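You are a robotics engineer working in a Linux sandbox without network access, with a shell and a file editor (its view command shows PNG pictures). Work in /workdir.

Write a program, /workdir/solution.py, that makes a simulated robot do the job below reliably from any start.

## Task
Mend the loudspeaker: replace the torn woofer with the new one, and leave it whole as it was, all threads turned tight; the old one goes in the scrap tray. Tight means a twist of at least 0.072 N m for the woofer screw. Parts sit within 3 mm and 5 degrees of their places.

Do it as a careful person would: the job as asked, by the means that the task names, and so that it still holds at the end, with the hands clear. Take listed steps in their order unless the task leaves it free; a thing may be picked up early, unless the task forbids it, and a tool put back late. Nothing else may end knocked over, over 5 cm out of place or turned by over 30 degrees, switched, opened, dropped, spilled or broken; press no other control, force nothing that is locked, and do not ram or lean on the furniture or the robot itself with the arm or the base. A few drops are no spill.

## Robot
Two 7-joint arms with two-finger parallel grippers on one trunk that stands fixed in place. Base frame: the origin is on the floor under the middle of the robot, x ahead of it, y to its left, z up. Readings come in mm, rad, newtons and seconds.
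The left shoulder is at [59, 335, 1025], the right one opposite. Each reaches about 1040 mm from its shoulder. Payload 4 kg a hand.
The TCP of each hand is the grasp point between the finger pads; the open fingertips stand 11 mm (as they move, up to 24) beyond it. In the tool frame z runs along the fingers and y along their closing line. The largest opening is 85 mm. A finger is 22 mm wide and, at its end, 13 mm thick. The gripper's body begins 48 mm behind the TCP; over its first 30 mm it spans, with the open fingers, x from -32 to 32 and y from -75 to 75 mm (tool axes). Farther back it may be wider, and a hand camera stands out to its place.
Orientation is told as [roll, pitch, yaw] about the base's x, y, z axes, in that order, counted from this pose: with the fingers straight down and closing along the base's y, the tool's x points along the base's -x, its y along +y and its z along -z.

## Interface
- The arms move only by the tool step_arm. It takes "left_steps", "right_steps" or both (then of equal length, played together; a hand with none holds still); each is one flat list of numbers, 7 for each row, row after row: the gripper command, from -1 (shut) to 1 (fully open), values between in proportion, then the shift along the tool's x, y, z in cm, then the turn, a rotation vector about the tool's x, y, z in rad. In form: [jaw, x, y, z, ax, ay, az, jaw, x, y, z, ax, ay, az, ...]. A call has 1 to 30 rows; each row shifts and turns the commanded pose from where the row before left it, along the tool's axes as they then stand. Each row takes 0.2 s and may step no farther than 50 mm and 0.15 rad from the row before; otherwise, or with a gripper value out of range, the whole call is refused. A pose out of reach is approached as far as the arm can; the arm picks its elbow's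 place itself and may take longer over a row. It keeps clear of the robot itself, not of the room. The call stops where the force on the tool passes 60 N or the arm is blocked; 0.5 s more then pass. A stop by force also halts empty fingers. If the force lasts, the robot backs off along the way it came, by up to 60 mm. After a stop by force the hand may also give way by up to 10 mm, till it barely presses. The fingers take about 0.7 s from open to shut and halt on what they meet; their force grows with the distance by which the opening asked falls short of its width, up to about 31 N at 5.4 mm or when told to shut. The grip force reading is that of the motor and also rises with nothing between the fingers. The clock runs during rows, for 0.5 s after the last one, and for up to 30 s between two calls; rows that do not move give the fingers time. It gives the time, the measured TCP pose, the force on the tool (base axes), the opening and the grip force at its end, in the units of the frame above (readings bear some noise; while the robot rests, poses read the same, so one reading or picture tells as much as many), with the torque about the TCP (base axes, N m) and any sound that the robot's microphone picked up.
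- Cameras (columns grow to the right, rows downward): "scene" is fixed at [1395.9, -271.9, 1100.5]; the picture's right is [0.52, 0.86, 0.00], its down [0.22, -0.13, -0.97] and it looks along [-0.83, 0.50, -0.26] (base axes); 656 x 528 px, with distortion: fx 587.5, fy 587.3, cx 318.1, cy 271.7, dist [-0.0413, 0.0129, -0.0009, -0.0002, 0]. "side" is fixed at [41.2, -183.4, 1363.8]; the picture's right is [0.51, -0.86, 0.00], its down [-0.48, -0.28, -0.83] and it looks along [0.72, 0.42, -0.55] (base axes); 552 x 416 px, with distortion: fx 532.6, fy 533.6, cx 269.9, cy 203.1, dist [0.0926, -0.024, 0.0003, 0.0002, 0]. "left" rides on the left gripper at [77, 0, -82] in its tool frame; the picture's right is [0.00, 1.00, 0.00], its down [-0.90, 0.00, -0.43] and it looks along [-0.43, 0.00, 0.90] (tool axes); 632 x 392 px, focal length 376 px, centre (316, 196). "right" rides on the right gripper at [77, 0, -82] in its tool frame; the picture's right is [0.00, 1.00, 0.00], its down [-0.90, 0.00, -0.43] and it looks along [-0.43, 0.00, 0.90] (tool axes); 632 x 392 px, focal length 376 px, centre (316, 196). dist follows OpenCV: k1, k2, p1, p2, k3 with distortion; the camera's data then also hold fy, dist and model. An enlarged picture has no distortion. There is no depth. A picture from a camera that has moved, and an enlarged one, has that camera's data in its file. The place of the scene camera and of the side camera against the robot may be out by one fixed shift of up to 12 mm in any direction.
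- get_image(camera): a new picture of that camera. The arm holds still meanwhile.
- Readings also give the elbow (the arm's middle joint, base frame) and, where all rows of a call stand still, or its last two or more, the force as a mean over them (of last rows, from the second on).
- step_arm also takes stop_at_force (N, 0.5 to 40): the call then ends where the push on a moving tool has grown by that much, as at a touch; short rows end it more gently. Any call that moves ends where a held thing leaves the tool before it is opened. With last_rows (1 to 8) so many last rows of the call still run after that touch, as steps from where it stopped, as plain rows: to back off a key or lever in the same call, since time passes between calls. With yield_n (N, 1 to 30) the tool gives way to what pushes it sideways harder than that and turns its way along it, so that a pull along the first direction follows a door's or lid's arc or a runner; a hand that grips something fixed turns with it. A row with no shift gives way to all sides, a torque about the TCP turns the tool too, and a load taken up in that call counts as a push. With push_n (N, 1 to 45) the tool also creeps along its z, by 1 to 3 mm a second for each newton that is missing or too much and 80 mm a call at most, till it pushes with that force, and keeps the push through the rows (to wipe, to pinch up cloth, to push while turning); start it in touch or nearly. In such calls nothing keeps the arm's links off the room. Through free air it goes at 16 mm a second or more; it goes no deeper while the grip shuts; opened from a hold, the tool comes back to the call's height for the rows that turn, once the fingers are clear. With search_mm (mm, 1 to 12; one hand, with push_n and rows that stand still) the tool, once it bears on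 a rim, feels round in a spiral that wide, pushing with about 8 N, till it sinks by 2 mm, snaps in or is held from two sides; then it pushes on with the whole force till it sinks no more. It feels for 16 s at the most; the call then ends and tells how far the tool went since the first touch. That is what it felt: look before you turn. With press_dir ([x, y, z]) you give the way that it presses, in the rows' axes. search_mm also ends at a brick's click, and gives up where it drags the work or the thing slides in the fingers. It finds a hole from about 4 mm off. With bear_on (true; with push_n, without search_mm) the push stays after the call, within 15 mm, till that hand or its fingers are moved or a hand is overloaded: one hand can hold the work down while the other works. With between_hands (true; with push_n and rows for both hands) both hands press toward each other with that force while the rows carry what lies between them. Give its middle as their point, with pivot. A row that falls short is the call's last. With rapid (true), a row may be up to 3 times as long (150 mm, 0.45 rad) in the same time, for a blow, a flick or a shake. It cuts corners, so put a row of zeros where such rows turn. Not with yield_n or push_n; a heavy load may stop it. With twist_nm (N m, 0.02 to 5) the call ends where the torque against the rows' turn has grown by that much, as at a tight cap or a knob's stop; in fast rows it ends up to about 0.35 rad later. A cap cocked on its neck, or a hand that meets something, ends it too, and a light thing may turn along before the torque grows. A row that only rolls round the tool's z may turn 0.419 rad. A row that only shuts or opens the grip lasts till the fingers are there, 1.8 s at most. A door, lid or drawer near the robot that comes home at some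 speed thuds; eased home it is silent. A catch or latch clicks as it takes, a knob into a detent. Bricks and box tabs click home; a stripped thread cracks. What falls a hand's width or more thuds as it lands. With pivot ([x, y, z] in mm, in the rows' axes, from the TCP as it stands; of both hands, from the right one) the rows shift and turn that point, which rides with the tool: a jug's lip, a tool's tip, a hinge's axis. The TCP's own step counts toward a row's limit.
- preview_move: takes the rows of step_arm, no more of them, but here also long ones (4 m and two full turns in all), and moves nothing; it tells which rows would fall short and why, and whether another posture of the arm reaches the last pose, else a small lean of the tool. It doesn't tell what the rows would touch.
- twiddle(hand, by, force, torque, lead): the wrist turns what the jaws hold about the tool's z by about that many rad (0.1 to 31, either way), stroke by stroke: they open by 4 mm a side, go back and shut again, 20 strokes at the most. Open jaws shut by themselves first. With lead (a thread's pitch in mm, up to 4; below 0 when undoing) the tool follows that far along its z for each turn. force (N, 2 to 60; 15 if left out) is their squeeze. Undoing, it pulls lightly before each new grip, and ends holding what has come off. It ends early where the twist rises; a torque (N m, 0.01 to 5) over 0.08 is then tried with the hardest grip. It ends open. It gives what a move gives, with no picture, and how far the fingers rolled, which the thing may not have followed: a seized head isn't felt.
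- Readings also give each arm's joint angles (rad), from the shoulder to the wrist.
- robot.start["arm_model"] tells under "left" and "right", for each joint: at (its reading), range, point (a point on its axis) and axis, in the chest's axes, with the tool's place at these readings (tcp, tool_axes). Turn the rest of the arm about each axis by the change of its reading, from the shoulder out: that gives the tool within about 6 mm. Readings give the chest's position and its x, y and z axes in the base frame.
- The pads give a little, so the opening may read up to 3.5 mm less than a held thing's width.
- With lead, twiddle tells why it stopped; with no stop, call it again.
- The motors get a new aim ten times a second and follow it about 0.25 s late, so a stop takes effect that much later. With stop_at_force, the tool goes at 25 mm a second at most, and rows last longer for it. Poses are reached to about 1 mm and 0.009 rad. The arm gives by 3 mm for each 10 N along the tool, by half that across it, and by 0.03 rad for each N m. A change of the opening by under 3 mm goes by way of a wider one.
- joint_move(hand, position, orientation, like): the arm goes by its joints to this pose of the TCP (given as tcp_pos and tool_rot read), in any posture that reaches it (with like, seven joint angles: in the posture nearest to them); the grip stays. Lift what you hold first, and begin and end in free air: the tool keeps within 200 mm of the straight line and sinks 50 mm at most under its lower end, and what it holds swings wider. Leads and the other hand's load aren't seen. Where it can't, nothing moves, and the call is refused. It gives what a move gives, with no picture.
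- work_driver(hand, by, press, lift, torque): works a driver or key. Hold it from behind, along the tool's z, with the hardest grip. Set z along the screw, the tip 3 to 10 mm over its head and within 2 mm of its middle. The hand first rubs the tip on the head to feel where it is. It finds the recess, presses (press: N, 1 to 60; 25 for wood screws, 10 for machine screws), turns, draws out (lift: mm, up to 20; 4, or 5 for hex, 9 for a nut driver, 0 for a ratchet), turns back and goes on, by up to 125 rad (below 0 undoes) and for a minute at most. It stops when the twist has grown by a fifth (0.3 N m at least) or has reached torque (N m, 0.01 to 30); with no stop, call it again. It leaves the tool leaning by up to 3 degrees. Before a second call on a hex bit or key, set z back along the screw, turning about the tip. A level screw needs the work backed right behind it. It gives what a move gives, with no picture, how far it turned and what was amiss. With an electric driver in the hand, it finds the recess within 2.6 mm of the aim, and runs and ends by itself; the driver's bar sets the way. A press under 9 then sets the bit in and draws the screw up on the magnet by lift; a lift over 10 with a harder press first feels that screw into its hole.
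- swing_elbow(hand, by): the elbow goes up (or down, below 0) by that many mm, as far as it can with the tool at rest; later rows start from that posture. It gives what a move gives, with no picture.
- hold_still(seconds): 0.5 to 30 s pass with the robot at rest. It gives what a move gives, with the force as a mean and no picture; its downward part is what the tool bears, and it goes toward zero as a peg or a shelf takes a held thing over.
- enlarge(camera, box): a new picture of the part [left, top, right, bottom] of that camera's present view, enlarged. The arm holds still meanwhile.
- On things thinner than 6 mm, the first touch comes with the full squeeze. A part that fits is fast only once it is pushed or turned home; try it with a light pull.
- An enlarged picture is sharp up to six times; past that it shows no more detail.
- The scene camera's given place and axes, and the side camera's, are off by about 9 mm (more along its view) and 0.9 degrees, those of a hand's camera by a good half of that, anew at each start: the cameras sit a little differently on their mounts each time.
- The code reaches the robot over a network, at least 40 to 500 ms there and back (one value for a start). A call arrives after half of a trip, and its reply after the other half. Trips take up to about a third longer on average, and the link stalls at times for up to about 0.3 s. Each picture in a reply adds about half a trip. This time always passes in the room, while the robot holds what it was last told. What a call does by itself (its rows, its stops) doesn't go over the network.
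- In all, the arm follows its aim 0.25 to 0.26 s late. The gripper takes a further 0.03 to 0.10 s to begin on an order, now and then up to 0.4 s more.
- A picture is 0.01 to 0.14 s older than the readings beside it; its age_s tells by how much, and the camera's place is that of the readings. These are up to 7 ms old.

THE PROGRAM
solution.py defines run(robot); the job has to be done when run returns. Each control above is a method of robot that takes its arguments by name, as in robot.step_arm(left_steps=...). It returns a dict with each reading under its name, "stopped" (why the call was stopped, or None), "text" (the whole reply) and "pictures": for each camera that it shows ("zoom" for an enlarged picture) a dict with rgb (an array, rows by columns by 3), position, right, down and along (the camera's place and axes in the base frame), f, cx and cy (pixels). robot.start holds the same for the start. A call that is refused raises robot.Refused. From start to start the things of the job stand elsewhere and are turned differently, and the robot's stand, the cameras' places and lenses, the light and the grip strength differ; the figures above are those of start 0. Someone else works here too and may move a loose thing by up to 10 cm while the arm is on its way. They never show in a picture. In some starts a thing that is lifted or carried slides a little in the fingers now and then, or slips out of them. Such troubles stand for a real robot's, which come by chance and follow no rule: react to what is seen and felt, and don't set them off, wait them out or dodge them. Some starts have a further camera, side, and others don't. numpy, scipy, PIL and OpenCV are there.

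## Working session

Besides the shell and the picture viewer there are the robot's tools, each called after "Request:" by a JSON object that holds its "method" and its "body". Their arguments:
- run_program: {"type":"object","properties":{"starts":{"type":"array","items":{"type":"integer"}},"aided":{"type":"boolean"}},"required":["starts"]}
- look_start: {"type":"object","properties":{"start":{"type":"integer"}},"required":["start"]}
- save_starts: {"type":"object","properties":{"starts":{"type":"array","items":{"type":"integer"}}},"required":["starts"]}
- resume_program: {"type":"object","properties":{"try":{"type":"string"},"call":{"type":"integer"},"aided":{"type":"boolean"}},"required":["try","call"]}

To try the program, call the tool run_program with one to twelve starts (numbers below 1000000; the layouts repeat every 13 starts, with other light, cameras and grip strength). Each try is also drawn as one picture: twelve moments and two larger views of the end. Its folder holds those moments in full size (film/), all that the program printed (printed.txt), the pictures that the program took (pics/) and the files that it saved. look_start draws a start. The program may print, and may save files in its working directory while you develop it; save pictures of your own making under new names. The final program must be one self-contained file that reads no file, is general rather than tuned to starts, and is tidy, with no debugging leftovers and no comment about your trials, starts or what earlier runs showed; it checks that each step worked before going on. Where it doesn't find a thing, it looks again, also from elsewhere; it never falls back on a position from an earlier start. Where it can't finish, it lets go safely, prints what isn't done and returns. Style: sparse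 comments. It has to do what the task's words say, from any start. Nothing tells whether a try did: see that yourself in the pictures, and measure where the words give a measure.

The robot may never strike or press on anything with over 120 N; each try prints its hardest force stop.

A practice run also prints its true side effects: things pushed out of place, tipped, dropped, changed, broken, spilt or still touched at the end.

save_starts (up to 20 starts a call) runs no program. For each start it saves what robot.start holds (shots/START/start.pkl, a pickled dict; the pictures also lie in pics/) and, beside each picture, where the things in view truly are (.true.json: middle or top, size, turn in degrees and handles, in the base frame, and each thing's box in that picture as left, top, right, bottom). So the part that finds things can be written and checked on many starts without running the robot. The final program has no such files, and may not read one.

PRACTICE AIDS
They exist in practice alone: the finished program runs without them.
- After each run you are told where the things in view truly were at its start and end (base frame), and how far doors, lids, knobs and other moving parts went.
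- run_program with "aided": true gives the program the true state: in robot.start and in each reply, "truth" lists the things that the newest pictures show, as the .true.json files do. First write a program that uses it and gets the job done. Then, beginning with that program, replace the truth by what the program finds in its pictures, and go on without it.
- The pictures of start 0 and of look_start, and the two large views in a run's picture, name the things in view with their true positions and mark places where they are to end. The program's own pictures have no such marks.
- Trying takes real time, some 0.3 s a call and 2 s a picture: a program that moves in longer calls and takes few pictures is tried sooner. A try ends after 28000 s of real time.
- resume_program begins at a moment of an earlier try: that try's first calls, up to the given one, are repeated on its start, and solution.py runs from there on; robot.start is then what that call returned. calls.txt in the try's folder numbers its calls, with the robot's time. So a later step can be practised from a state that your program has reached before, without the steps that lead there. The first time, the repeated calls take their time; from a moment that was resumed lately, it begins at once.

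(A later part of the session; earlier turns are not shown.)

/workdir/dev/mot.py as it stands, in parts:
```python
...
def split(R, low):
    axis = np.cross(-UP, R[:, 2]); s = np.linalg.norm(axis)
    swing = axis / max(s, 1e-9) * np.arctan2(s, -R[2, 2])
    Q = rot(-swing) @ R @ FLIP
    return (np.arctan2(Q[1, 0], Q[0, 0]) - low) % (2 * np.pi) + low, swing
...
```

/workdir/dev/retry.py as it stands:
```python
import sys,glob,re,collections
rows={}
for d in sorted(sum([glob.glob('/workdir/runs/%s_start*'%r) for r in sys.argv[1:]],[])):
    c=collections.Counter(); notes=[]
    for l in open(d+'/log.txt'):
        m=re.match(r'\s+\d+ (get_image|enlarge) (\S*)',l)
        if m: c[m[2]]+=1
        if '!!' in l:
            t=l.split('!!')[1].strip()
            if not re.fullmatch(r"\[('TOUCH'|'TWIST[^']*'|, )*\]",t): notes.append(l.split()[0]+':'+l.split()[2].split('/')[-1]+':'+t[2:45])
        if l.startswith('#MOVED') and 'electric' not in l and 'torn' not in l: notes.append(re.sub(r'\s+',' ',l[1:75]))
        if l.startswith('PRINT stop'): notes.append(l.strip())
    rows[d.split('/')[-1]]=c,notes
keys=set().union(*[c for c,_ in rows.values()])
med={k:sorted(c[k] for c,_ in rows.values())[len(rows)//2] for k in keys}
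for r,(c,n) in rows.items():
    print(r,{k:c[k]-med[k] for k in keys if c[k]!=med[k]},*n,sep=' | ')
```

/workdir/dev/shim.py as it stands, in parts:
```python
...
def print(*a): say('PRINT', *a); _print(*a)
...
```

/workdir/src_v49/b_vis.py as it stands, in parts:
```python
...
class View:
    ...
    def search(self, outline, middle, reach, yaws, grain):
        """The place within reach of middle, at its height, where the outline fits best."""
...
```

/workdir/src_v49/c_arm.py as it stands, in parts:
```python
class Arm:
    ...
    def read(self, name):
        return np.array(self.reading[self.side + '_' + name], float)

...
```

```bash
cd /workdir; python - <<'E'
import glob,re,collections
for d in sorted(glob.glob('/workdir/runs/04[5-9]_start*')+glob.glob('/workdir/runs/037_start*')):
    try: L=open(d+'/log.txt').read().split('\n')
    except: continue
    n=0;zs=[]
    for l in L:
        if '/feed' in l and 'stop_at_force' in l:
            n+=1; kind='screw' if 'insert_screw' in l else 'woofer'; zs.append(re.search(r'\[\s*([-\d. ]+)\]',l)[1].split()[2])
        if l.startswith('# feed'):
            if n>2: print(d[-12:],kind,n,' '.join(zs),l)
            n=0;zs=[]
E
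```

```text
037_start113 screw 3 900.3 900.3 898.7 # feed True [0.04 0.19 1.4 ]
037_start116 woofer 4 897. 896.3 896.4 894.9 # feed True [-0.31 -0.67  0.32]
045_start127 woofer 3 897.6 897.3 895.2 # feed True [-0.19 -0.16 -0.31]
045_start127 screw 3 904.4 900.4 897.4 # feed True [ 0.21 -0.42  0.11]
045_start128 woofer 5 896.3 897.5 897.7 897. 894.9 # feed True [-0.28  0.35 -0.69]
045_start130 woofer 3 896.7 896.5 895.5 # feed True [ 0.35 -0.69  0.19]
045_start131 screw 3 901. 901. 898.7 # feed True [ 0.23 -0.07  0.  ]
045_start132 screw 3 900.8 900.6 897.8 # feed True [ 0.36 -0.38 -0.1 ]
045_start133 screw 3 904.7 904.5 897.4 # feed True [ 0.48 -0.26 -0.29]
045_start134 screw 5 904.1 903.8 904.1 900.3 897.4 # feed True [-0.17  0.28  0.1 ]
045_start135 woofer 13 898.3 897.9 898.8 898.4 897.6 897.1 897.3 898.7 897.2 898.5 897.5 896.7 899. # feed False [ 0.76 -0.46  3.46]
045_start135 woofer 7 897.2 897.8 898.2 899.3 898. 897.9 896.7 # feed True [1.44 1.08 0.74]
045_start135 woofer 13 900.9 900.4 902.2 902.1 901. 900.5 901.1 902.3 901.1 902.8 901. 900.8 902.7 # feed False [ 0.58 -1.74  5.63]
045_start135 woofer 9 900.9 900.6 902.3 901.7 901. 901.3 900.9 901.8 899. # feed True [-1.54  0.75 -0.12]
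049_start137 screw 3 901.9 900.7 898.6 # feed True [-0.05  0.2  -0.3 ]
049_start140 screw 3 901.7 901.7 900.1 # feed True [ 0.92 -0.52  1.2 ]
049_start145 woofer 13 897.9 897.8 899. 897.7 899.6 898.9 898.7 898.6 898.8 899.1 898.8 899. 899.1 # feed False [ 1.76 -1.58  3.61]
_start231052 screw 4 900.5 900.5 900.5 897.3 # feed True [ 0.69  0.21 -0.4 ]
49_start5033 screw 3 900.3 900.6 897.3 # feed True [ 0.26  0.02 -0.5 ]
```

Request:
{"method": "run_program", "body": {"starts": [146,147,148,149,150,151,152,153,154,155,156,157]}}

```text
start 146: the program ran to its end; ended at 660 s after 394 calls; force stops 0; side effects: none; picture: runs/052_start146/film.png
truly, at the start (base frame, mm): spare loudspeaker middle [682.0, 142.0, 806.0], turned 0.0 degrees; new woofer middle [503.0, 65.0, 773.0], turned -152.0 degrees; woofer screw middle [643.0, 63.0, 867.0], turned 0.0 degrees; woofer screw middle [643.0, 141.0, 867.0], turned 0.0 degrees; woofer screw middle [721.0, 63.0, 867.0], turned 0.0 degrees; woofer screw middle [721.0, 141.0, 867.0], turned 0.0 degrees; torn woofer middle [682.0, 102.0, 853.0], turned 0.0 degrees; scrap tray top [885.0, 75.0, 744.0], turned 0.0 degrees; electric cross screwdriver middle [439.0, 231.0, 899.0], turned 22.0 degrees; cross screwdriver middle [517.0, 261.0, 841.0], turned 22.0 degrees; way bar (green end pushed in: it drives in; red: o middle [438.0, 236.0, 848.0], slid to -5.0 (shut -5.0, open 5.0); electric cross screwdriver shaft middle [439.0, 231.0, 795.0], turned to -0.0 degrees (shut 0.0, open 360.0); tool block middle [479.0, 246.0, 775.0], turned 22.0 degrees
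truly, at the end (base frame, mm): spare loudspeaker middle [681.0, 142.0, 806.0], turned 0.0 degrees; new woofer middle [681.0, 102.0, 853.0], turned 179.0 degrees; woofer screw middle [642.0, 63.0, 867.0], turned 119.0 degrees; woofer screw middle [642.0, 141.0, 867.0], turned 22.0 degrees; woofer screw middle [720.0, 63.0, 867.0], turned -91.0 degrees; woofer screw middle [720.0, 141.0, 867.0], turned -17.0 degrees; torn woofer middle [866.0, 80.0, 777.0], turned 3.0 degrees; scrap tray top [885.0, 75.0, 744.0], turned 0.0 degrees; electric cross screwdriver middle [439.0, 231.0, 899.0], turned 22.0 degrees; way bar (green end pushed in: it drives in; red: o middle [437.0, 236.0, 848.0], slid to -5.0 (shut -5.0, open 5.0); cross screwdriver middle [517.0, 263.0, 841.0], turned 22.0 degrees; electric cross screwdriver shaft middle [439.0, 231.0, 795.0], turned to 7286.9 degrees (shut 0.0, open 360.0); tool block middle [479.0, 246.0, 775.0], turned 22.0 degrees
truly, parts that move: way bar (green end pushed in: it drives in; red: o slides from -5 (shut) to 5 (open) mm: -5 at the start, -5 to 5 on the way, -5 at the end; electric cross screwdriver shaft turns from 0 (shut) to 360 (open) degrees: -0 at the start, -0 to 16505.3 on the way, 7286.9 at the end
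done: the new woofer is in, its screws are tight and the torn one is in the scrap tray

start 147: the program ran to its end; ended at 759 s after 405 calls; force stops 0; side effects: none; picture: runs/052_start147/film.png
truly, at the start (base frame, mm): spare loudspeaker middle [633.0, 41.0, 806.0], turned -10.0 degrees; new woofer middle [409.0, -37.0, 773.0], turned -136.0 degrees; woofer screw middle [581.0, -30.0, 867.0], turned -10.0 degrees; woofer screw middle [594.0, 47.0, 867.0], turned -10.0 degrees; woofer screw middle [658.0, -43.0, 867.0], turned -10.0 degrees; woofer screw middle [671.0, 34.0, 867.0], turned -10.0 degrees; torn woofer middle [626.0, 2.0, 853.0], turned -10.0 degrees; scrap tray top [835.0, -25.0, 744.0], turned 0.0 degrees; electric cross screwdriver middle [380.0, 166.0, 899.0], turned -2.0 degrees; cross screwdriver middle [463.0, 161.0, 841.0], turned -2.0 degrees; way bar (green end pushed in: it drives in; red: o middle [380.0, 170.0, 848.0], slid to -5.0 (shut -5.0, open 5.0); electric cross screwdriver shaft middle [380.0, 165.0, 795.0], turned to -0.0 degrees (shut 0.0, open 360.0); tool block middle [422.0, 163.0, 775.0], turned -2.0 degrees
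truly, at the end (base frame, mm): spare loudspeaker middle [632.0, 41.0, 806.0], turned -10.0 degrees; new woofer middle [625.0, 1.0, 853.0], turned -100.0 degrees; woofer screw middle [580.0, -30.0, 867.0], turned -30.0 degrees; woofer screw middle [594.0, 47.0, 867.0], turned -114.0 degrees; woofer screw middle [657.0, -44.0, 867.0], turned 137.0 degrees; torn woofer middle [819.0, -19.0, 777.0], turned -5.0 degrees; scrap tray top [835.0, -25.0, 744.0], turned 0.0 degrees; electric cross screwdriver middle [382.0, 166.0, 899.0], turned -2.0 degrees; way bar (green end pushed in: it drives in; red: o middle [381.0, 170.0, 848.0], slid to -5.0 (shut -5.0, open 5.0); cross screwdriver middle [463.0, 161.0, 841.0], turned -2.0 degrees; electric cross screwdriver shaft middle [380.0, 165.0, 795.0], turned to 8811.5 degrees (shut 0.0, open 360.0); tool block middle [422.0, 163.0, 775.0], turned -2.0 degrees
truly, parts that move: way bar (green end pushed in: it drives in; red: o slides from -5 (shut) to 5 (open) mm: -5 at the start, -5 to 5 on the way, -5 at the end; electric cross screwdriver shaft turns from 0 (shut) to 360 (open) degrees: -0 at the start, -0 to 17894.5 on the way, 8811.5 at the end
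done: the new woofer is in, its screws are tight and the torn one is in the scrap tray

start 148: the program ran to its end; ended at 664 s after 400 calls; force stops 0; side effects: none; picture: runs/052_start148/film.png
truly, at the start (base frame, mm): spare loudspeaker middle [567.0, -24.0, 806.0], turned -2.0 degrees; new woofer middle [325.0, -67.0, 773.0], turned -56.0 degrees; woofer screw middle [526.0, -102.0, 867.0], turned -2.0 degrees; woofer screw middle [528.0, -24.0, 867.0], turned -2.0 degrees; woofer screw middle [604.0, -105.0, 867.0], turned -2.0 degrees; woofer screw middle [606.0, -27.0, 867.0], turned -2.0 degrees; torn woofer middle [566.0, -64.0, 853.0], turned -2.0 degrees; scrap tray top [785.0, -75.0, 744.0], turned 0.0 degrees; cross screwdriver middle [379.0, 96.0, 841.0], turned -22.0 degrees; electric cross screwdriver middle [302.0, 128.0, 899.0], turned -22.0 degrees; way bar (green end pushed in: it drives in; red: o middle [304.0, 133.0, 848.0], slid to -5.0 (shut -5.0, open 5.0); tool block middle [341.0, 112.0, 775.0], turned -22.0 degrees; electric cross screwdriver shaft middle [302.0, 128.0, 795.0], turned to -0.0 degrees (shut 0.0, open 360.0); leaflet middle [692.0, 236.0, 873.0], turned -7.0 degrees; screw stand middle [776.0, 64.0, 746.0], turned 0.0 degrees
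truly, at the end (base frame, mm): spare loudspeaker middle [567.0, -25.0, 806.0], turned -2.0 degrees; new woofer middle [566.0, -65.0, 853.0], turned -92.0 degrees; woofer screw middle [525.0, -102.0, 867.0], turned -44.0 degrees; woofer screw middle [528.0, -24.0, 867.0], turned -50.0 degrees; woofer screw middle [603.0, -105.0, 867.0], turned -53.0 degrees; woofer screw middle [606.0, -27.0, 867.0], turned 147.0 degrees; torn woofer middle [771.0, -65.0, 777.0], turned 7.0 degrees; electric cross screwdriver middle [303.0, 129.0, 899.0], turned -22.0 degrees; way bar (green end pushed in: it drives in; red: o middle [304.0, 133.0, 848.0], slid to -5.0 (shut -5.0, open 5.0); cross screwdriver middle [380.0, 96.0, 841.0], turned -22.0 degrees; electric cross screwdriver shaft middle [301.0, 128.0, 795.0], turned to 6990.6 degrees (shut 0.0, open 360.0); tool block middle [340.0, 112.0, 775.0], turned -22.0 degrees
truly, parts that move: way bar (green end pushed in: it drives in; red: o slides from -5 (shut) to 5 (open) mm: -5 at the start, -5 to 5 on the way, -5 at the end; electric cross screwdriver shaft turns from 0 (shut) to 360 (open) degrees: -0 at the start, -0 to 16220.4 on the way, 6990.6 at the end
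done: the new woofer is in, its screws are tight and the torn one is in the scrap tray

start 149: the program ran to its end; ended at 710 s after 401 calls; force stops 0; side effects: none; picture: runs/052_start149/film.png
truly, at the start (base frame, mm): spare loudspeaker middle [639.0, 80.0, 806.0], turned 0.0 degrees; new woofer middle [441.0, 21.0, 773.0], turned -177.0 degrees; woofer screw middle [600.0, 1.0, 867.0], turned 0.0 degrees; woofer screw middle [600.0, 79.0, 867.0], turned 0.0 degrees; woofer screw middle [678.0, 1.0, 867.0], turned 0.0 degrees; woofer screw middle [678.0, 79.0, 867.0], turned 0.0 degrees; torn woofer middle [639.0, 40.0, 853.0], turned 0.0 degrees; scrap tray top [835.0, 25.0, 744.0], turned 0.0 degrees; electric cross screwdriver middle [379.0, 214.0, 899.0], turned -16.0 degrees; cross screwdriver middle [459.0, 191.0, 841.0], turned -16.0 degrees; way bar (green end pushed in: it drives in; red: o middle [380.0, 219.0, 848.0], slid to -5.0 (shut -5.0, open 5.0); electric cross screwdriver shaft middle [378.0, 214.0, 795.0], turned to -0.0 degrees (shut 0.0, open 360.0); tool block middle [419.0, 202.0, 775.0], turned -16.0 degrees; leaflet middle [731.0, 419.0, 873.0], turned -9.0 degrees
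truly, at the end (base frame, mm): spare loudspeaker middle [638.0, 79.0, 806.0], turned 0.0 degrees; new woofer middle [638.0, 39.0, 853.0], turned 180.0 degrees; woofer screw middle [599.0, 0.0, 867.0], turned 128.0 degrees; woofer screw middle [599.0, 78.0, 867.0], turned 119.0 degrees; woofer screw middle [677.0, 0.0, 867.0], turned 87.0 degrees; woofer screw middle [677.0, 78.0, 867.0], turned 159.0 degrees; torn woofer middle [819.0, 29.0, 777.0], turned 5.0 degrees; scrap tray top [835.0, 25.0, 744.0], turned 0.0 degrees; electric cross screwdriver middle [379.0, 214.0, 899.0], turned -16.0 degrees; way bar (green end pushed in: it drives in; red: o middle [380.0, 219.0, 848.0], slid to -5.0 (shut -5.0, open 5.0); cross screwdriver middle [460.0, 190.0, 841.0], turned -16.0 degrees; electric cross screwdriver shaft middle [379.0, 213.0, 795.0], turned to 7459.2 degrees (shut 0.0, open 360.0); tool block middle [419.0, 202.0, 775.0], turned -16.0 degrees
truly, parts that move: way bar (green end pushed in: it drives in; red: o slides from -5 (shut) to 5 (open) mm: -5 at the start, -5 to 5 on the way, -5 at the end; electric cross screwdriver shaft turns from 0 (shut) to 360 (open) degrees: -0 at the start, -0.2 to 16778.7 on the way, 7459.2 at the end
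done: the new woofer is in, its screws are tight and the torn one is in the scrap tray

start 150: the program ran to its end; ended at 742 s after 445 calls; force stops 0; side effects: none; picture: runs/052_start150/film.png
truly, at the start (base frame, mm): spare loudspeaker middle [628.0, 111.0, 806.0], turned -5.0 degrees; new woofer middle [397.0, 51.0, 773.0], turned -85.0 degrees; woofer screw middle [583.0, 35.0, 867.0], turned -5.0 degrees; woofer screw middle [589.0, 113.0, 867.0], turned -5.0 degrees; woofer screw middle [660.0, 29.0, 867.0], turned -5.0 degrees; woofer screw middle [667.0, 107.0, 867.0], turned -5.0 degrees; torn woofer middle [625.0, 71.0, 853.0], turned -5.0 degrees; scrap tray top [835.0, 75.0, 744.0], turned 0.0 degrees; electric cross screwdriver middle [362.0, 248.0, 899.0], turned -14.0 degrees; cross screwdriver middle [443.0, 227.0, 841.0], turned -14.0 degrees; way bar (green end pushed in: it drives in; red: o middle [363.0, 252.0, 848.0], slid to -5.0 (shut -5.0, open 5.0); electric cross screwdriver shaft middle [362.0, 247.0, 795.0], turned to -0.0 degrees (shut 0.0, open 360.0); tool block middle [403.0, 237.0, 775.0], turned -14.0 degrees; leaflet middle [762.0, 408.0, 873.0], turned -7.0 degrees
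truly, at the end (base frame, mm): spare loudspeaker middle [627.0, 111.0, 806.0], turned -5.0 degrees; new woofer middle [624.0, 71.0, 853.0], turned -95.0 degrees; woofer screw middle [581.0, 36.0, 867.0], turned 22.0 degrees; woofer screw middle [588.0, 114.0, 867.0], turned 130.0 degrees; woofer screw middle [659.0, 29.0, 867.0], turned -39.0 degrees; woofer screw middle [666.0, 107.0, 867.0], turned -12.0 degrees; torn woofer middle [818.0, 80.0, 777.0], turned 1.0 degrees; scrap tray top [835.0, 75.0, 744.0], turned 0.0 degrees; electric cross screwdriver middle [365.0, 246.0, 899.0], turned -14.0 degrees; way bar (green end pushed in: it drives in; red: o middle [364.0, 251.0, 848.0], slid to -5.0 (shut -5.0, open 5.0); cross screwdriver middle [445.0, 226.0, 841.0], turned -14.0 degrees; electric cross screwdriver shaft middle [362.0, 247.0, 795.0], turned to 6953.8 degrees (shut 0.0, open 360.0); tool block middle [403.0, 237.0, 775.0], turned -14.0 degrees
truly, parts that move: way bar (green end pushed in: it drives in; red: o slides from -5 (shut) to 5 (open) mm: -5 at the start, -5 to 5 on the way, -5 at the end; electric cross screwdriver shaft turns from 0 (shut) to 360 (open) degrees: -0 at the start, -0.1 to 16008.9 on the way, 6953.8 at the end
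done: the new woofer is in, its screws are tight and the torn one is in the scrap tray

start 151: the program ran to its end; ended at 708 s after 407 calls; force stops 0; side effects: none; picture: runs/052_start151/film.png
truly, at the start (base frame, mm): spare loudspeaker middle [634.0, 77.0, 806.0], turned -10.0 degrees; new woofer middle [408.0, 4.0, 773.0], turned 174.0 degrees; woofer screw middle [583.0, 5.0, 867.0], turned -10.0 degrees; woofer screw middle [596.0, 82.0, 867.0], turned -10.0 degrees; woofer screw middle [660.0, -8.0, 867.0], turned -10.0 degrees; woofer screw middle [673.0, 69.0, 867.0], turned -10.0 degrees; torn woofer middle [628.0, 37.0, 853.0], turned -10.0 degrees; scrap tray top [835.0, 25.0, 744.0], turned 0.0 degrees; electric cross screwdriver middle [376.0, 206.0, 899.0], turned 26.0 degrees; cross screwdriver middle [451.0, 242.0, 841.0], turned 26.0 degrees; way bar (green end pushed in: it drives in; red: o middle [374.0, 210.0, 848.0], slid to -5.0 (shut -5.0, open 5.0); electric cross screwdriver shaft middle [376.0, 205.0, 795.0], turned to -0.0 degrees (shut 0.0, open 360.0); tool block middle [414.0, 224.0, 775.0], turned 26.0 degrees
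truly, at the end (base frame, mm): spare loudspeaker middle [634.0, 77.0, 806.0], turned -10.0 degrees; new woofer middle [627.0, 37.0, 853.0], turned 170.0 degrees; woofer screw middle [582.0, 6.0, 867.0], turned -82.0 degrees; woofer screw middle [595.0, 82.0, 867.0], turned 175.0 degrees; woofer screw middle [658.0, -8.0, 867.0], turned -17.0 degrees; woofer screw middle [672.0, 69.0, 867.0], turned 148.0 degrees; torn woofer middle [818.0, 31.0, 777.0], turned -6.0 degrees; scrap tray top [835.0, 25.0, 744.0], turned 0.0 degrees; electric cross screwdriver middle [380.0, 208.0, 899.0], turned 26.0 degrees; way bar (green end pushed in: it drives in; red: o middle [377.0, 211.0, 848.0], slid to -5.0 (shut -5.0, open 5.0); cross screwdriver middle [452.0, 243.0, 841.0], turned 26.0 degrees; electric cross screwdriver shaft middle [378.0, 206.0, 795.0], turned to 8124.8 degrees (shut 0.0, open 360.0); tool block middle [416.0, 224.0, 775.0], turned 26.0 degrees
truly, parts that move: way bar (green end pushed in: it drives in; red: o slides from -5 (shut) to 5 (open) mm: -5 at the start, -5 to 5 on the way, -5 at the end; electric cross screwdriver shaft turns from 0 (shut) to 360 (open) degrees: -0 at the start, -0 to 17194.2 on the way, 8124.8 at the end
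done: the new woofer is in, its screws are tight and the torn one is in the scrap tray

start 152: the program ran to its end; ended at 653 s after 366 calls; force stops 0; side effects: none; picture: runs/052_start152/film.png
truly, at the start (base frame, mm): spare loudspeaker middle [640.0, 227.0, 806.0], turned -5.0 degrees; new woofer middle [401.0, 87.0, 773.0], turned 69.0 degrees; woofer screw middle [594.0, 152.0, 867.0], turned -5.0 degrees; woofer screw middle [601.0, 229.0, 867.0], turned -5.0 degrees; woofer screw middle [672.0, 145.0, 867.0], turned -5.0 degrees; woofer screw middle [679.0, 222.0, 867.0], turned -5.0 degrees; torn woofer middle [637.0, 187.0, 853.0], turned -5.0 degrees; scrap tray top [835.0, 125.0, 744.0], turned 0.0 degrees; cross screwdriver middle [429.0, 204.0, 841.0], turned -1.0 degrees; electric cross screwdriver middle [345.0, 206.0, 899.0], turned -1.0 degrees; leaflet middle [672.0, 508.0, 873.0], turned 11.0 degrees; way bar (green end pushed in: it drives in; red: o middle [345.0, 211.0, 848.0], slid to -5.0 (shut -5.0, open 5.0); tool block middle [388.0, 204.0, 775.0], turned -1.0 degrees; electric cross screwdriver shaft middle [345.0, 205.0, 795.0], turned to -0.0 degrees (shut 0.0, open 360.0)
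truly, at the end (base frame, mm): spare loudspeaker middle [640.0, 226.0, 806.0], turned -5.0 degrees; new woofer middle [636.0, 187.0, 853.0], turned 85.0 degrees; woofer screw middle [593.0, 151.0, 867.0], turned -15.0 degrees; woofer screw middle [601.0, 229.0, 867.0], turned -19.0 degrees; woofer screw middle [671.0, 144.0, 867.0], turned 1.0 degrees; woofer screw middle [678.0, 222.0, 867.0], turned 111.0 degrees; torn woofer middle [819.0, 130.0, 777.0], turned -4.0 degrees; scrap tray top [835.0, 125.0, 744.0], turned 0.0 degrees; electric cross screwdriver middle [348.0, 207.0, 899.0], turned -1.0 degrees; way bar (green end pushed in: it drives in; red: o middle [347.0, 212.0, 848.0], slid to -5.0 (shut -5.0, open 5.0); cross screwdriver middle [428.0, 204.0, 841.0], turned -1.0 degrees; electric cross screwdriver shaft middle [345.0, 207.0, 795.0], turned to 6904.7 degrees (shut 0.0, open 360.0); tool block middle [387.0, 205.0, 775.0], turned -1.0 degrees
truly, parts that move: way bar (green end pushed in: it drives in; red: o slides from -5 (shut) to 5 (open) mm: -5 at the start, -5 to 5 on the way, -5 at the end; electric cross screwdriver shaft turns from 0 (shut) to 360 (open) degrees: -0 at the start, -0 to 16040.4 on the way, 6904.7 at the end
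done: the new woofer is in, its screws are tight and the torn one is in the scrap tray

start 153: the program ran to its end; ended at 654 s after 384 calls; force stops 0; side effects: none; picture: runs/052_start153/film.png
truly, at the start (base frame, mm): spare loudspeaker middle [634.0, 25.0, 806.0], turned 10.0 degrees; new woofer middle [376.0, -28.0, 773.0], turned -70.0 degrees; woofer screw middle [610.0, -60.0, 867.0], turned 10.0 degrees; woofer screw middle [596.0, 17.0, 867.0], turned 10.0 degrees; woofer screw middle [687.0, -46.0, 867.0], turned 10.0 degrees; woofer screw middle [673.0, 31.0, 867.0], turned 10.0 degrees; torn woofer middle [641.0, -15.0, 853.0], turned 10.0 degrees; scrap tray top [835.0, -25.0, 744.0], turned 0.0 degrees; electric cross screwdriver middle [379.0, 178.0, 899.0], turned -16.0 degrees; cross screwdriver middle [459.0, 154.0, 841.0], turned -16.0 degrees; way bar (green end pushed in: it drives in; red: o middle [380.0, 183.0, 848.0], slid to -5.0 (shut -5.0, open 5.0); electric cross screwdriver shaft middle [379.0, 178.0, 795.0], turned to -0.0 degrees (shut 0.0, open 360.0); tool block middle [419.0, 166.0, 775.0], turned -16.0 degrees
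truly, at the end (base frame, mm): spare loudspeaker middle [633.0, 24.0, 806.0], turned 9.0 degrees; new woofer middle [639.0, -15.0, 853.0], turned -81.0 degrees; woofer screw middle [607.0, -60.0, 867.0], turned -63.0 degrees; woofer screw middle [594.0, 17.0, 867.0], turned 63.0 degrees; woofer screw middle [684.0, -48.0, 867.0], turned -54.0 degrees; woofer screw middle [671.0, 29.0, 867.0], turned 138.0 degrees; torn woofer middle [819.0, -18.0, 777.0], turned 17.0 degrees; scrap tray top [835.0, -25.0, 744.0], turned 0.0 degrees; electric cross screwdriver middle [380.0, 180.0, 899.0], turned -15.0 degrees; way bar (green end pushed in: it drives in; red: o middle [381.0, 184.0, 848.0], slid to -5.0 (shut -5.0, open 5.0); cross screwdriver middle [459.0, 155.0, 841.0], turned -16.0 degrees; electric cross screwdriver shaft middle [379.0, 178.0, 795.0], turned to 7235.3 degrees (shut 0.0, open 360.0); tool block middle [419.0, 166.0, 775.0], turned -16.0 degrees
truly, parts that move: way bar (green end pushed in: it drives in; red: o slides from -5 (shut) to 5 (open) mm: -5 at the start, -5 to 5 on the way, -5 at the end; electric cross screwdriver shaft turns from 0 (shut) to 360 (open) degrees: -0 at the start, -0.2 to 16296.2 on the way, 7235.3 at the end
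done: the new woofer is in, its screws are tight and the torn one is in the scrap tray

start 154: the program ran to its end; ended at 884 s after 494 calls; force stops 0; side effects: none; picture: runs/052_start154/film.png
truly, at the start (base frame, mm): spare loudspeaker middle [646.0, 46.0, 806.0], turned 6.0 degrees; new woofer middle [379.0, -31.0, 773.0], turned 40.0 degrees; woofer screw middle [615.0, -37.0, 867.0], turned 6.0 degrees; woofer screw middle [607.0, 41.0, 867.0], turned 6.0 degrees; woofer screw middle [693.0, -28.0, 867.0], turned 6.0 degrees; woofer screw middle [685.0, 49.0, 867.0], turned 6.0 degrees; torn woofer middle [650.0, 6.0, 853.0], turned 6.0 degrees; scrap tray top [835.0, 25.0, 744.0], turned 0.0 degrees; electric cross screwdriver middle [350.0, 110.0, 899.0], turned 25.0 degrees; cross screwdriver middle [426.0, 144.0, 841.0], turned 25.0 degrees; way bar (green end pushed in: it drives in; red: o middle [348.0, 114.0, 848.0], slid to -5.0 (shut -5.0, open 5.0); electric cross screwdriver shaft middle [351.0, 109.0, 795.0], turned to -0.0 degrees (shut 0.0, open 360.0); tool block middle [389.0, 127.0, 775.0], turned 25.0 degrees
truly, at the end (base frame, mm): spare loudspeaker middle [646.0, 45.0, 806.0], turned 6.0 degrees; new woofer middle [650.0, 6.0, 853.0], turned 6.0 degrees; woofer screw middle [615.0, -37.0, 867.0], turned 30.0 degrees; woofer screw middle [607.0, 40.0, 867.0], turned 165.0 degrees; woofer screw middle [693.0, -29.0, 867.0], turned -155.0 degrees; woofer screw middle [685.0, 48.0, 867.0], turned -7.0 degrees; torn woofer middle [819.0, 30.0, 777.0], turned 13.0 degrees; scrap tray top [835.0, 25.0, 744.0], turned 0.0 degrees; electric cross screwdriver middle [351.0, 111.0, 899.0], turned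 25.0 degrees; way bar (green end pushed in: it drives in; red: o middle [348.0, 115.0, 848.0], slid to -5.0 (shut -5.0, open 5.0); cross screwdriver middle [426.0, 145.0, 841.0], turned 25.0 degrees; electric cross screwdriver shaft middle [350.0, 110.0, 795.0], turned to 7698.9 degrees (shut 0.0, open 360.0); tool block middle [389.0, 128.0, 775.0], turned 25.0 degrees
truly, parts that move: way bar (green end pushed in: it drives in; red: o slides from -5 (shut) to 5 (open) mm: -5 at the start, -5 to 5 on the way, -5 at the end; electric cross screwdriver shaft turns from 0 (shut) to 360 (open) degrees: -0 at the start, -0.6 to 17098.1 on the way, 7698.9 at the end
done: the new woofer is in, its screws are tight and the torn one is in the scrap tray

start 155: the program ran to its end; ended at 671 s after 414 calls; force stops 0; side effects: none; picture: runs/052_start155/film.png
truly, at the start (base frame, mm): spare loudspeaker middle [646.0, 226.0, 806.0], turned -5.0 degrees; new woofer middle [409.0, 104.0, 773.0], turned -173.0 degrees; woofer screw middle [600.0, 150.0, 867.0], turned -5.0 degrees; woofer screw middle [607.0, 228.0, 867.0], turned -5.0 degrees; woofer screw middle [677.0, 143.0, 867.0], turned -5.0 degrees; woofer screw middle [684.0, 221.0, 867.0], turned -5.0 degrees; torn woofer middle [642.0, 186.0, 853.0], turned -5.0 degrees; scrap tray top [835.0, 125.0, 744.0], turned 0.0 degrees; electric cross screwdriver middle [353.0, 263.0, 899.0], turned 15.0 degrees; cross screwdriver middle [434.0, 284.0, 841.0], turned 15.0 degrees; way bar (green end pushed in: it drives in; red: o middle [352.0, 268.0, 848.0], slid to -5.0 (shut -5.0, open 5.0); electric cross screwdriver shaft middle [353.0, 262.0, 795.0], turned to -0.0 degrees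 (shut 0.0, open 360.0); tool block middle [394.0, 273.0, 775.0], turned 15.0 degrees
truly, at the end (base frame, mm): spare loudspeaker middle [645.0, 225.0, 806.0], turned -5.0 degrees; new woofer middle [641.0, 185.0, 853.0], turned 175.0 degrees; woofer screw middle [598.0, 150.0, 867.0], turned -36.0 degrees; woofer screw middle [606.0, 228.0, 867.0], turned -115.0 degrees; woofer screw middle [676.0, 143.0, 867.0], turned -86.0 degrees; woofer screw middle [683.0, 221.0, 867.0], turned -50.0 degrees; torn woofer middle [821.0, 130.0, 777.0], turned -6.0 degrees; scrap tray top [835.0, 125.0, 744.0], turned 0.0 degrees; electric cross screwdriver middle [354.0, 264.0, 899.0], turned 15.0 degrees; way bar (green end pushed in: it drives in; red: o middle [352.0, 268.0, 848.0], slid to -5.0 (shut -5.0, open 5.0); cross screwdriver middle [434.0, 284.0, 841.0], turned 15.0 degrees; electric cross screwdriver shaft middle [353.0, 263.0, 795.0], turned to 6885.6 degrees (shut 0.0, open 360.0); tool block middle [394.0, 273.0, 775.0], turned 15.0 degrees
truly, parts that move: way bar (green end pushed in: it drives in; red: o slides from -5 (shut) to 5 (open) mm: -5 at the start, -5 to 5 on the way, -5 at the end; electric cross screwdriver shaft turns from 0 (shut) to 360 (open) degrees: -0 at the start, -0 to 16034.7 on the way, 6885.6 at the end
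done: the new woofer is in, its screws are tight and the torn one is in the scrap tray

start 156: the program ran to its end; ended at 858 s after 497 calls; force stops 0; side effects: none; picture: runs/052_start156/film.png
truly, at the start (base frame, mm): spare loudspeaker middle [666.0, 184.0, 806.0], turned 2.0 degrees; new woofer middle [462.0, 99.0, 773.0], turned -99.0 degrees; woofer screw middle [630.0, 104.0, 867.0], turned 2.0 degrees; woofer screw middle [627.0, 182.0, 867.0], turned 2.0 degrees; woofer screw middle [708.0, 106.0, 867.0], turned 2.0 degrees; woofer screw middle [705.0, 184.0, 867.0], turned 2.0 degrees; torn woofer middle [667.0, 144.0, 853.0], turned 2.0 degrees; scrap tray top [885.0, 125.0, 744.0], turned 0.0 degrees; electric cross screwdriver middle [426.0, 289.0, 899.0], turned -8.0 degrees; way bar (green end pushed in: it drives in; red: o middle [427.0, 293.0, 848.0], slid to -5.0 (shut -5.0, open 5.0); cross screwdriver middle [509.0, 276.0, 841.0], turned -8.0 degrees; electric cross screwdriver shaft middle [426.0, 288.0, 795.0], turned to -0.0 degrees (shut 0.0, open 360.0); tool block middle [468.0, 282.0, 775.0], turned -8.0 degrees
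truly, at the end (base frame, mm): spare loudspeaker middle [666.0, 184.0, 806.0], turned 2.0 degrees; new woofer middle [667.0, 144.0, 853.0], turned -88.0 degrees; woofer screw middle [627.0, 182.0, 867.0], turned 177.0 degrees; woofer screw middle [707.0, 106.0, 867.0], turned 143.0 degrees; woofer screw middle [705.0, 184.0, 867.0], turned 96.0 degrees; torn woofer middle [867.0, 129.0, 777.0], turned 4.0 degrees; scrap tray top [885.0, 125.0, 744.0], turned 0.0 degrees; electric cross screwdriver middle [428.0, 289.0, 899.0], turned -7.0 degrees; way bar (green end pushed in: it drives in; red: o middle [428.0, 293.0, 848.0], slid to -5.0 (shut -5.0, open 5.0); cross screwdriver middle [509.0, 276.0, 841.0], turned -8.0 degrees; electric cross screwdriver shaft middle [426.0, 287.0, 795.0], turned to 7684.7 degrees (shut 0.0, open 360.0); tool block middle [468.0, 282.0, 775.0], turned -8.0 degrees; leaflet middle [777.0, 476.0, 873.0], turned 5.0 degrees
truly, parts that move: way bar (green end pushed in: it drives in; red: o slides from -5 (shut) to 5 (open) mm: -5 at the start, -5 to 5 on the way, -5 at the end; electric cross screwdriver shaft turns from 0 (shut) to 360 (open) degrees: -0 at the start, -0.6 to 17318.2 on the way, 7684.7 at the end
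done: the new woofer is in, its screws are tight and the torn one is in the scrap tray

start 157: the program ran to its end; ended at 757 s after 403 calls; force stops 0; side effects: none; picture: runs/052_start157/film.png
truly, at the start (base frame, mm): spare loudspeaker middle [634.0, 93.0, 806.0], turned 2.0 degrees; new woofer middle [437.0, -4.0, 773.0], turned 90.0 degrees; woofer screw middle [597.0, 13.0, 867.0], turned 2.0 degrees; woofer screw middle [595.0, 91.0, 867.0], turned 2.0 degrees; woofer screw middle [675.0, 16.0, 867.0], turned 2.0 degrees; woofer screw middle [673.0, 94.0, 867.0], turned 2.0 degrees; torn woofer middle [635.0, 53.0, 853.0], turned 2.0 degrees; scrap tray top [835.0, 25.0, 744.0], turned 0.0 degrees; electric cross screwdriver middle [362.0, 232.0, 899.0], turned 5.0 degrees; cross screwdriver middle [445.0, 238.0, 841.0], turned 5.0 degrees; way bar (green end pushed in: it drives in; red: o middle [361.0, 237.0, 848.0], slid to -5.0 (shut -5.0, open 5.0); electric cross screwdriver shaft middle [362.0, 231.0, 795.0], turned to -0.0 degrees (shut 0.0, open 360.0); tool block middle [404.0, 235.0, 775.0], turned 5.0 degrees
truly, at the end (base frame, mm): spare loudspeaker middle [633.0, 93.0, 806.0], turned 1.0 degrees; new woofer middle [634.0, 53.0, 853.0], turned 91.0 degrees; woofer screw middle [674.0, 15.0, 867.0], turned -31.0 degrees; torn woofer middle [820.0, 31.0, 777.0], turned 6.0 degrees; scrap tray top [835.0, 25.0, 744.0], turned 0.0 degrees; electric cross screwdriver middle [364.0, 234.0, 899.0], turned 5.0 degrees; way bar (green end pushed in: it drives in; red: o middle [363.0, 237.0, 848.0], slid to -5.0 (shut -5.0, open 5.0); cross screwdriver middle [445.0, 238.0, 841.0], turned 5.0 degrees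; electric cross screwdriver shaft middle [362.0, 231.0, 795.0], turned to 8260.5 degrees (shut 0.0, open 360.0); tool block middle [404.0, 234.0, 775.0], turned 5.0 degrees
truly, parts that move: way bar (green end pushed in: it drives in; red: o slides from -5 (shut) to 5 (open) mm: -5 at the start, -5 to 5 on the way, -5 at the end; electric cross screwdriver shaft turns from 0 (shut) to 360 (open) degrees: -0 at the start, -0.2 to 17384.6 on the way, 8260.5 at the end
done: the new woofer is in, its screws are tight and the torn one is in the scrap tray
```

```bash
cd /workdir; python dev/retry.py 052 | cut -c1-420; for s in 146 147 148 149 150 151 152 153 154 155 156 157; do echo -n "$s: "; grep "tighten" runs/052_start$s/log.txt | grep TWIST | sed -E 's/.*Tz ([-0-9.]+).*/\1/' | tr '\n' ' '; echo; done
```

```text
052_start146 | {} | 90:dock_driver:the left tool went since the first touch: [ | 321:set_way:heard: click'] | 382:set_way:heard: click']
052_start147 | {'tighten/seat_bit': 1} | 334:set_way:heard: click'] | 393:set_way:heard: click']
052_start148 | {'fit_new_woofer/lift_woofer': 1} | 330:set_way:heard: click'] | 388:set_way:heard: click']
052_start149 | {'tighten/seat_bit': 2, 'undo/seat_bit': 1} | 319:set_way:heard: click'] | 380:dock_driver:the left tool went since the first touch: [ | 389:set_way:heard: click']
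052_start150 | {'fit_new_woofer/seat_woofer': 1} | 378:set_way:heard: click'] | 433:set_way:heard: click']
052_start151 | {'park_screw/pick_screw/find_cabinet': 1, 'park_screw/pick_screw/see_head': 1} | 335:set_way:heard: click'] | 395:set_way:heard: click']
052_start152 | {} | 297:set_way:heard: click'] | 354:set_way:heard: click']
052_start153 | {} | 313:set_way:heard: click'] | 372:set_way:heard: click']
052_start154 | {'fit_new_woofer/seat_woofer': 1, 'undo/seat_bit': 1} | 94:dock_driver:the left tool went since the first touch: [ | 421:set_way:heard: click'] | 473:dock_driver:the left tool went since the first touch: [ | 482:set_way:heard: click']
052_start155 | {'undo/seat_bit': 1} | 343:set_way:heard: click'] | 402:set_way:heard: click']
052_start156 | {'fit_new_woofer/seat_woofer': 1} | 89:dock_driver:the left tool went since the first touch: [ | 424:set_way:heard: click'] | 476:dock_driver:the left tool went since the first touch: [ | 485:set_way:heard: click']
052_start157 | {} | 335:set_way:heard: click'] | 391:set_way:heard: click']
146: 0.07 0.17 0.03 0.16 0.06 0.19 0.03 -0.02 
147: 0.05 0.19 0.04 0.13 0.07 0.15 0.08 0.18 
148: 0.03 0.17 0.03 0.0 0.01 0.18 0.03 0.17 
149: 0.05 0.19 0.07 0.19 0.02 0.03 0.03 0.18 
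150: 0.06 0.19 0.1 0.14 0.06 0.2 0.05 0.16 
151: 0.02 0.14 0.04 0.19 0.06 0.16 0.01 0.17 
152: 0.04 0.19 0.07 0.2 0.06 0.17 0.03 0.24 
153: 0.02 0.17 0.04 0.16 0.06 0.2 0.03 0.2 
154: 0.05 0.19 0.05 0.2 0.06 0.22 0.03 0.11 
155: 0.06 0.18 0.06 0.18 0.06 0.16 0.04 0.17 
156: 0.02 0.14 0.01 0.04 -0.02 0.16 0.08 0.2 
157: 0.04 0.14 0.03 0.15 0.04 0.16 0.03 0.16 
```

View /workdir/runs/052_start157/film.png

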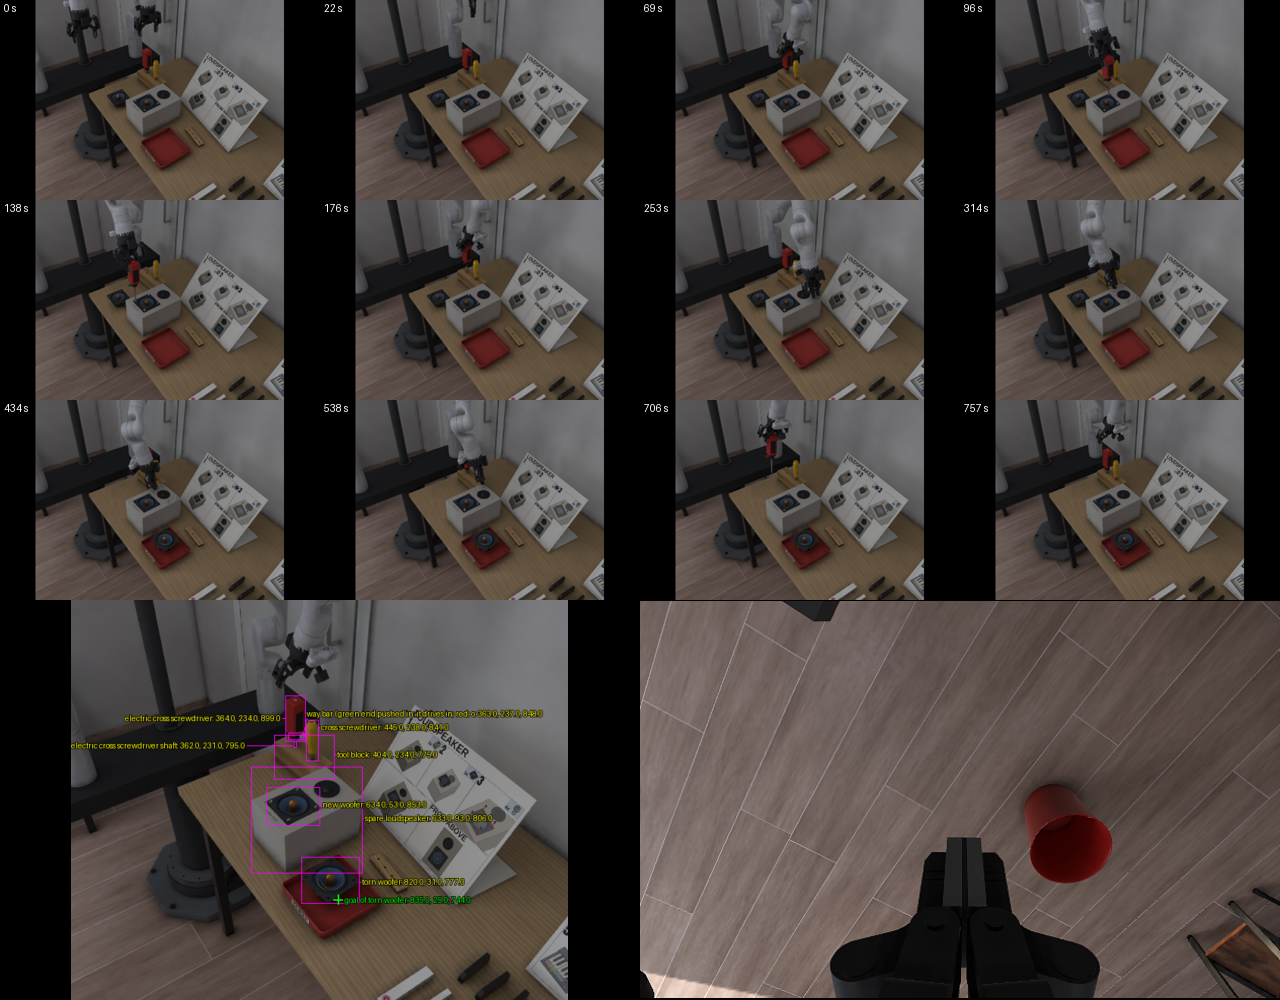

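```bash
cd /workdir; for s in 146 148 149 156; do echo "== $s"; grep -A1 -E "^  [0-9]+ [0-9]+ tighten(/seat_bit)? l .*push_n" runs/052_start$s/log.txt | grep -v '^--' | sed -E 's/  +/ /g; s/\[ /[/g; s/\x27//g; s/ w [0-9.]+ j [-0-9. ]+//' | paste - - | grep -B2 -A1 -E "Tz (-0.02|0.0|0.03|0.04) ?!! \[TWIST" | cut -c1-200 | tail -14; done
```

```text
== 146
 341 561 tighten/seat_bit l 7 {push_n: 3} [719.4 62.3 1074.2] F [-0.7 0.2 1.3] Tz 0.01	# tip [0.03 0.44 7.49]
 342 563 tighten l 8 {push_n: 12} [719.2 62.6 1072.7] F [0.1 0.6 7.7] Tz 0.01	# tip [0.22 0.79 6. ]
 343 568 tighten l 30 {push_n: 10, twist_nm: 0.13} [719.4 63.3 1068.5] F [0.1 0.2 0.3] Tz 0.03!! [TWIST stopped in row 24 ]	# tip [0.89 0.29 1.8 ]
 344 570 tighten l 10 {push_n: 4, twist_nm: 0.13} [719.4 63.7 1068.5] F [0.4 -1.7 -1.4] Tz 0.16!! [TWIST stopped in row 4 (]	# tip [0.82 0.19 1.8 ]
--
 358 595 tighten/seat_bit l 7 {push_n: 3} [641.2 63. 1074.1] F [0.1 -0.2 1.8] Tz 0.01	# tip [-0.18 0.55 7.44]
 359 597 tighten l 8 {push_n: 12} [640.9 62.7 1072.6] F [-0.2 1. 7.4] Tz 0.02	# tip [0.32 0.12 5.94]
 360 603 tighten l 30 {push_n: 10, twist_nm: 0.13} [640.9 62.5 1069.1] F [0.6 0.1 0.4] Tz 0.03!! [TWIST stopped in row 24 ]	# tip [0.96 0.12 2.45]
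 361 605 tighten l 10 {push_n: 4, twist_nm: 0.13} [641.2 63.4 1068.1] F [-0.5 -0.2 0.1] Tz 0.01	# tip [0.8 0.05 1.44]
 362 607 tighten l 15 {push_n: 10, twist_nm: 0.13} [641.7 63. 1069. ] F [0.1 -1.2 -0.7] Tz -0.02!! [TWIST stopped in row 4 (]	# tip [2.51 -1.71 2.37]
== 148
 341 549 tighten l 8 {push_n: 12} [527.7 -25.3 1072.3] F [-0.9 0.9 8.2] Tz 0.0	# tip [0.4 0.52 5.93]
 342 555 tighten l 30 {push_n: 10, twist_nm: 0.13} [528.4 -25.4 1068. ] F [0.3 0.1 -2. ] Tz 0.03!! [TWIST stopped in row 25 ]	# tip [0.7 0.07 1.63]
 343 556 tighten l 10 {push_n: 4, twist_nm: 0.13} [528.5 -25. 1067.9] F [0.8 0.4 -1.9] Tz 0.17!! [TWIST stopped in row 4 (]	# tip [0.69 0.08 1.53]
 348 564 tighten/seat_bit l 7 {push_n: 3} [602.7 -105.7 1072.8] F [-0.2 1.1 0.1] Tz -0.03	# tip [-0.07 0.82 6.46]
 349 566 tighten l 8 {push_n: 12} [602.3 -105.2 1071.3] F [0.4 1.5 8.7] Tz 0.05	# tip [0.23 0.83 4.96]
 350 571 tighten l 30 {push_n: 10, twist_nm: 0.13} [602.7 -104.9 1069. ] F [1.2 -1.5 -1.1] Tz 0.03!! [TWIST stopped in row 22 ]	# tip [0.75 0.6 2.66]
 351 574 tighten l 10 {push_n: 4, twist_nm: 0.13} [603.1 -104.1 1067.8] F [-0.4 -0.3 1.7] Tz -0.02	# tip [1.04 0.26 1.47]
 352 575 tighten l 15 {push_n: 10, twist_nm: 0.13} [602.7 -104.1 1069. ] F [1.2 -0.4 0.6] Tz 0.0!! [TWIST stopped in row 4 (]	# tip [0.98 0.04 2.67]
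 357 582 tighten/seat_bit l 7 {push_n: 3} [606.9 -28.1 1073.6] F [0.2 0.8 1.9] Tz -0.01	# tip [0.46 0.89 7.5 ]
--
 367 601 tighten/seat_bit l 7 {push_n: 3} [525.5 -102.5 1073.4] F [-0.4 0.4 1.1] Tz -0.02	# tip [-0.05 0.87 7.27]
 368 603 tighten l 8 {push_n: 12} [524.8 -102.7 1071.4] F [-1.9 0.9 7.6] Tz 0.03	# tip [-0.51 0.78 5.27]
 369 609 tighten l 30 {push_n: 10, twist_nm: 0.13} [525.4 -103.3 1067.8] F [-0.4 0.3 -0.7] Tz 0.03!! [TWIST stopped in row 25 ]	# tip [0.06 0.53 1.67]
 370 610 tighten l 10 {push_n: 4, twist_nm: 0.13} [525.5 -103.2 1067.7] F [1. -0.5 -1.8] Tz 0.17!! [TWIST stopped in row 4 (]	# tip [0.21 0.59 1.57]
== 149
 356 621 tighten l 30 {push_n: 10, twist_nm: 0.13} [677.6 78.5 1068.7] F [0. 0.7 1.3] Tz 0.02!! [TWIST stopped in row 21 ]	# tip [0.45 0.21 3.01]
 357 624 tighten l 10 {push_n: 4, twist_nm: 0.13} [677.4 78.5 1068.6] F [0.4 0.1 -0.3] Tz -0.02	# tip [0.54 -0.05 2.91]
 358 625 tighten l 15 {push_n: 10, twist_nm: 0.13} [677.5 78.1 1067.7] F [0.2 -0.4 -1.5] Tz 0.03!! [TWIST stopped in row 7 (]	# tip [1.62 -0.56 2.01]
 364 634 tighten/seat_bit l 7 {push_n: 3} [599.5 -0.1 1073.6] F [-0.6 0.2 1.4] Tz 0.0	# tip [-0.83 0.18 8.08]
 365 637 tighten l 8 {push_n: 12} [599.4 -0.3 1071.5] F [-0.7 0.5 7.7] Tz 0.0	# tip [0.07 0.28 5.98]
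 366 642 tighten l 30 {push_n: 10, twist_nm: 0.13} [599.1 0.1 1067.8] F [0.5 -0.8 -1.3] Tz 0.03!! [TWIST stopped in row 24 ]	# tip [0.33 0.18 2.28]
 367 644 tighten l 10 {push_n: 4, twist_nm: 0.13} [599.2 0.3 1067.8] F [-0.4 -0.1 -1.2] Tz 0.18!! [TWIST stopped in row 4 (]	# tip [-0.24 0.09 2.28]
== 156
 446 753 tighten l 30 {push_n: 10, twist_nm: 0.13} [708.6 108.6 1070. ] F [0.8 -0.4 -1. ] Tz 0.01!! [TWIST stopped in row 23 ]	# tip [1.03 0.18 2.41]
 447 756 tighten l 10 {push_n: 4, twist_nm: 0.13} [708.5 108.8 1068.9] F [0.8 -1.2 1.2] Tz 0.13	# tip [1.32 0.08 1.31]
 448 757 tighten l 15 {push_n: 10, twist_nm: 0.13} [709. 109. 1069.6] F [0.3 -0.3 2.3] Tz 0.04!! [TWIST stopped in row 4 (]	# tip [1.74 -0.09 2.01]
 454 767 tighten/seat_bit l 7 {push_n: 3} [704.6 184.7 1074.7] F [-0.2 -0.7 1.6] Tz 0.0	# tip [-0.05 -0.24 7.45]
 455 769 tighten l 8 {push_n: 12} [704.3 184.8 1073.2] F [-0.7 0.3 7.9] Tz 0.0	# tip [-0.16 -0.08 5.95]
 456 775 tighten l 30 {push_n: 10, twist_nm: 0.13} [704.1 184.7 1069.3] F [0.2 -0.3 0.5] Tz -0.02!! [TWIST stopped in row 25 ]	# tip [1.69 0.42 2.07]
 457 777 tighten l 10 {push_n: 4, twist_nm: 0.13} [703.6 185.3 1068.4] F [-0.1 -0.9 -1.4] Tz 0.16!! [TWIST stopped in row 9 (]	# tip [1.75 0.03 1.18]
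```

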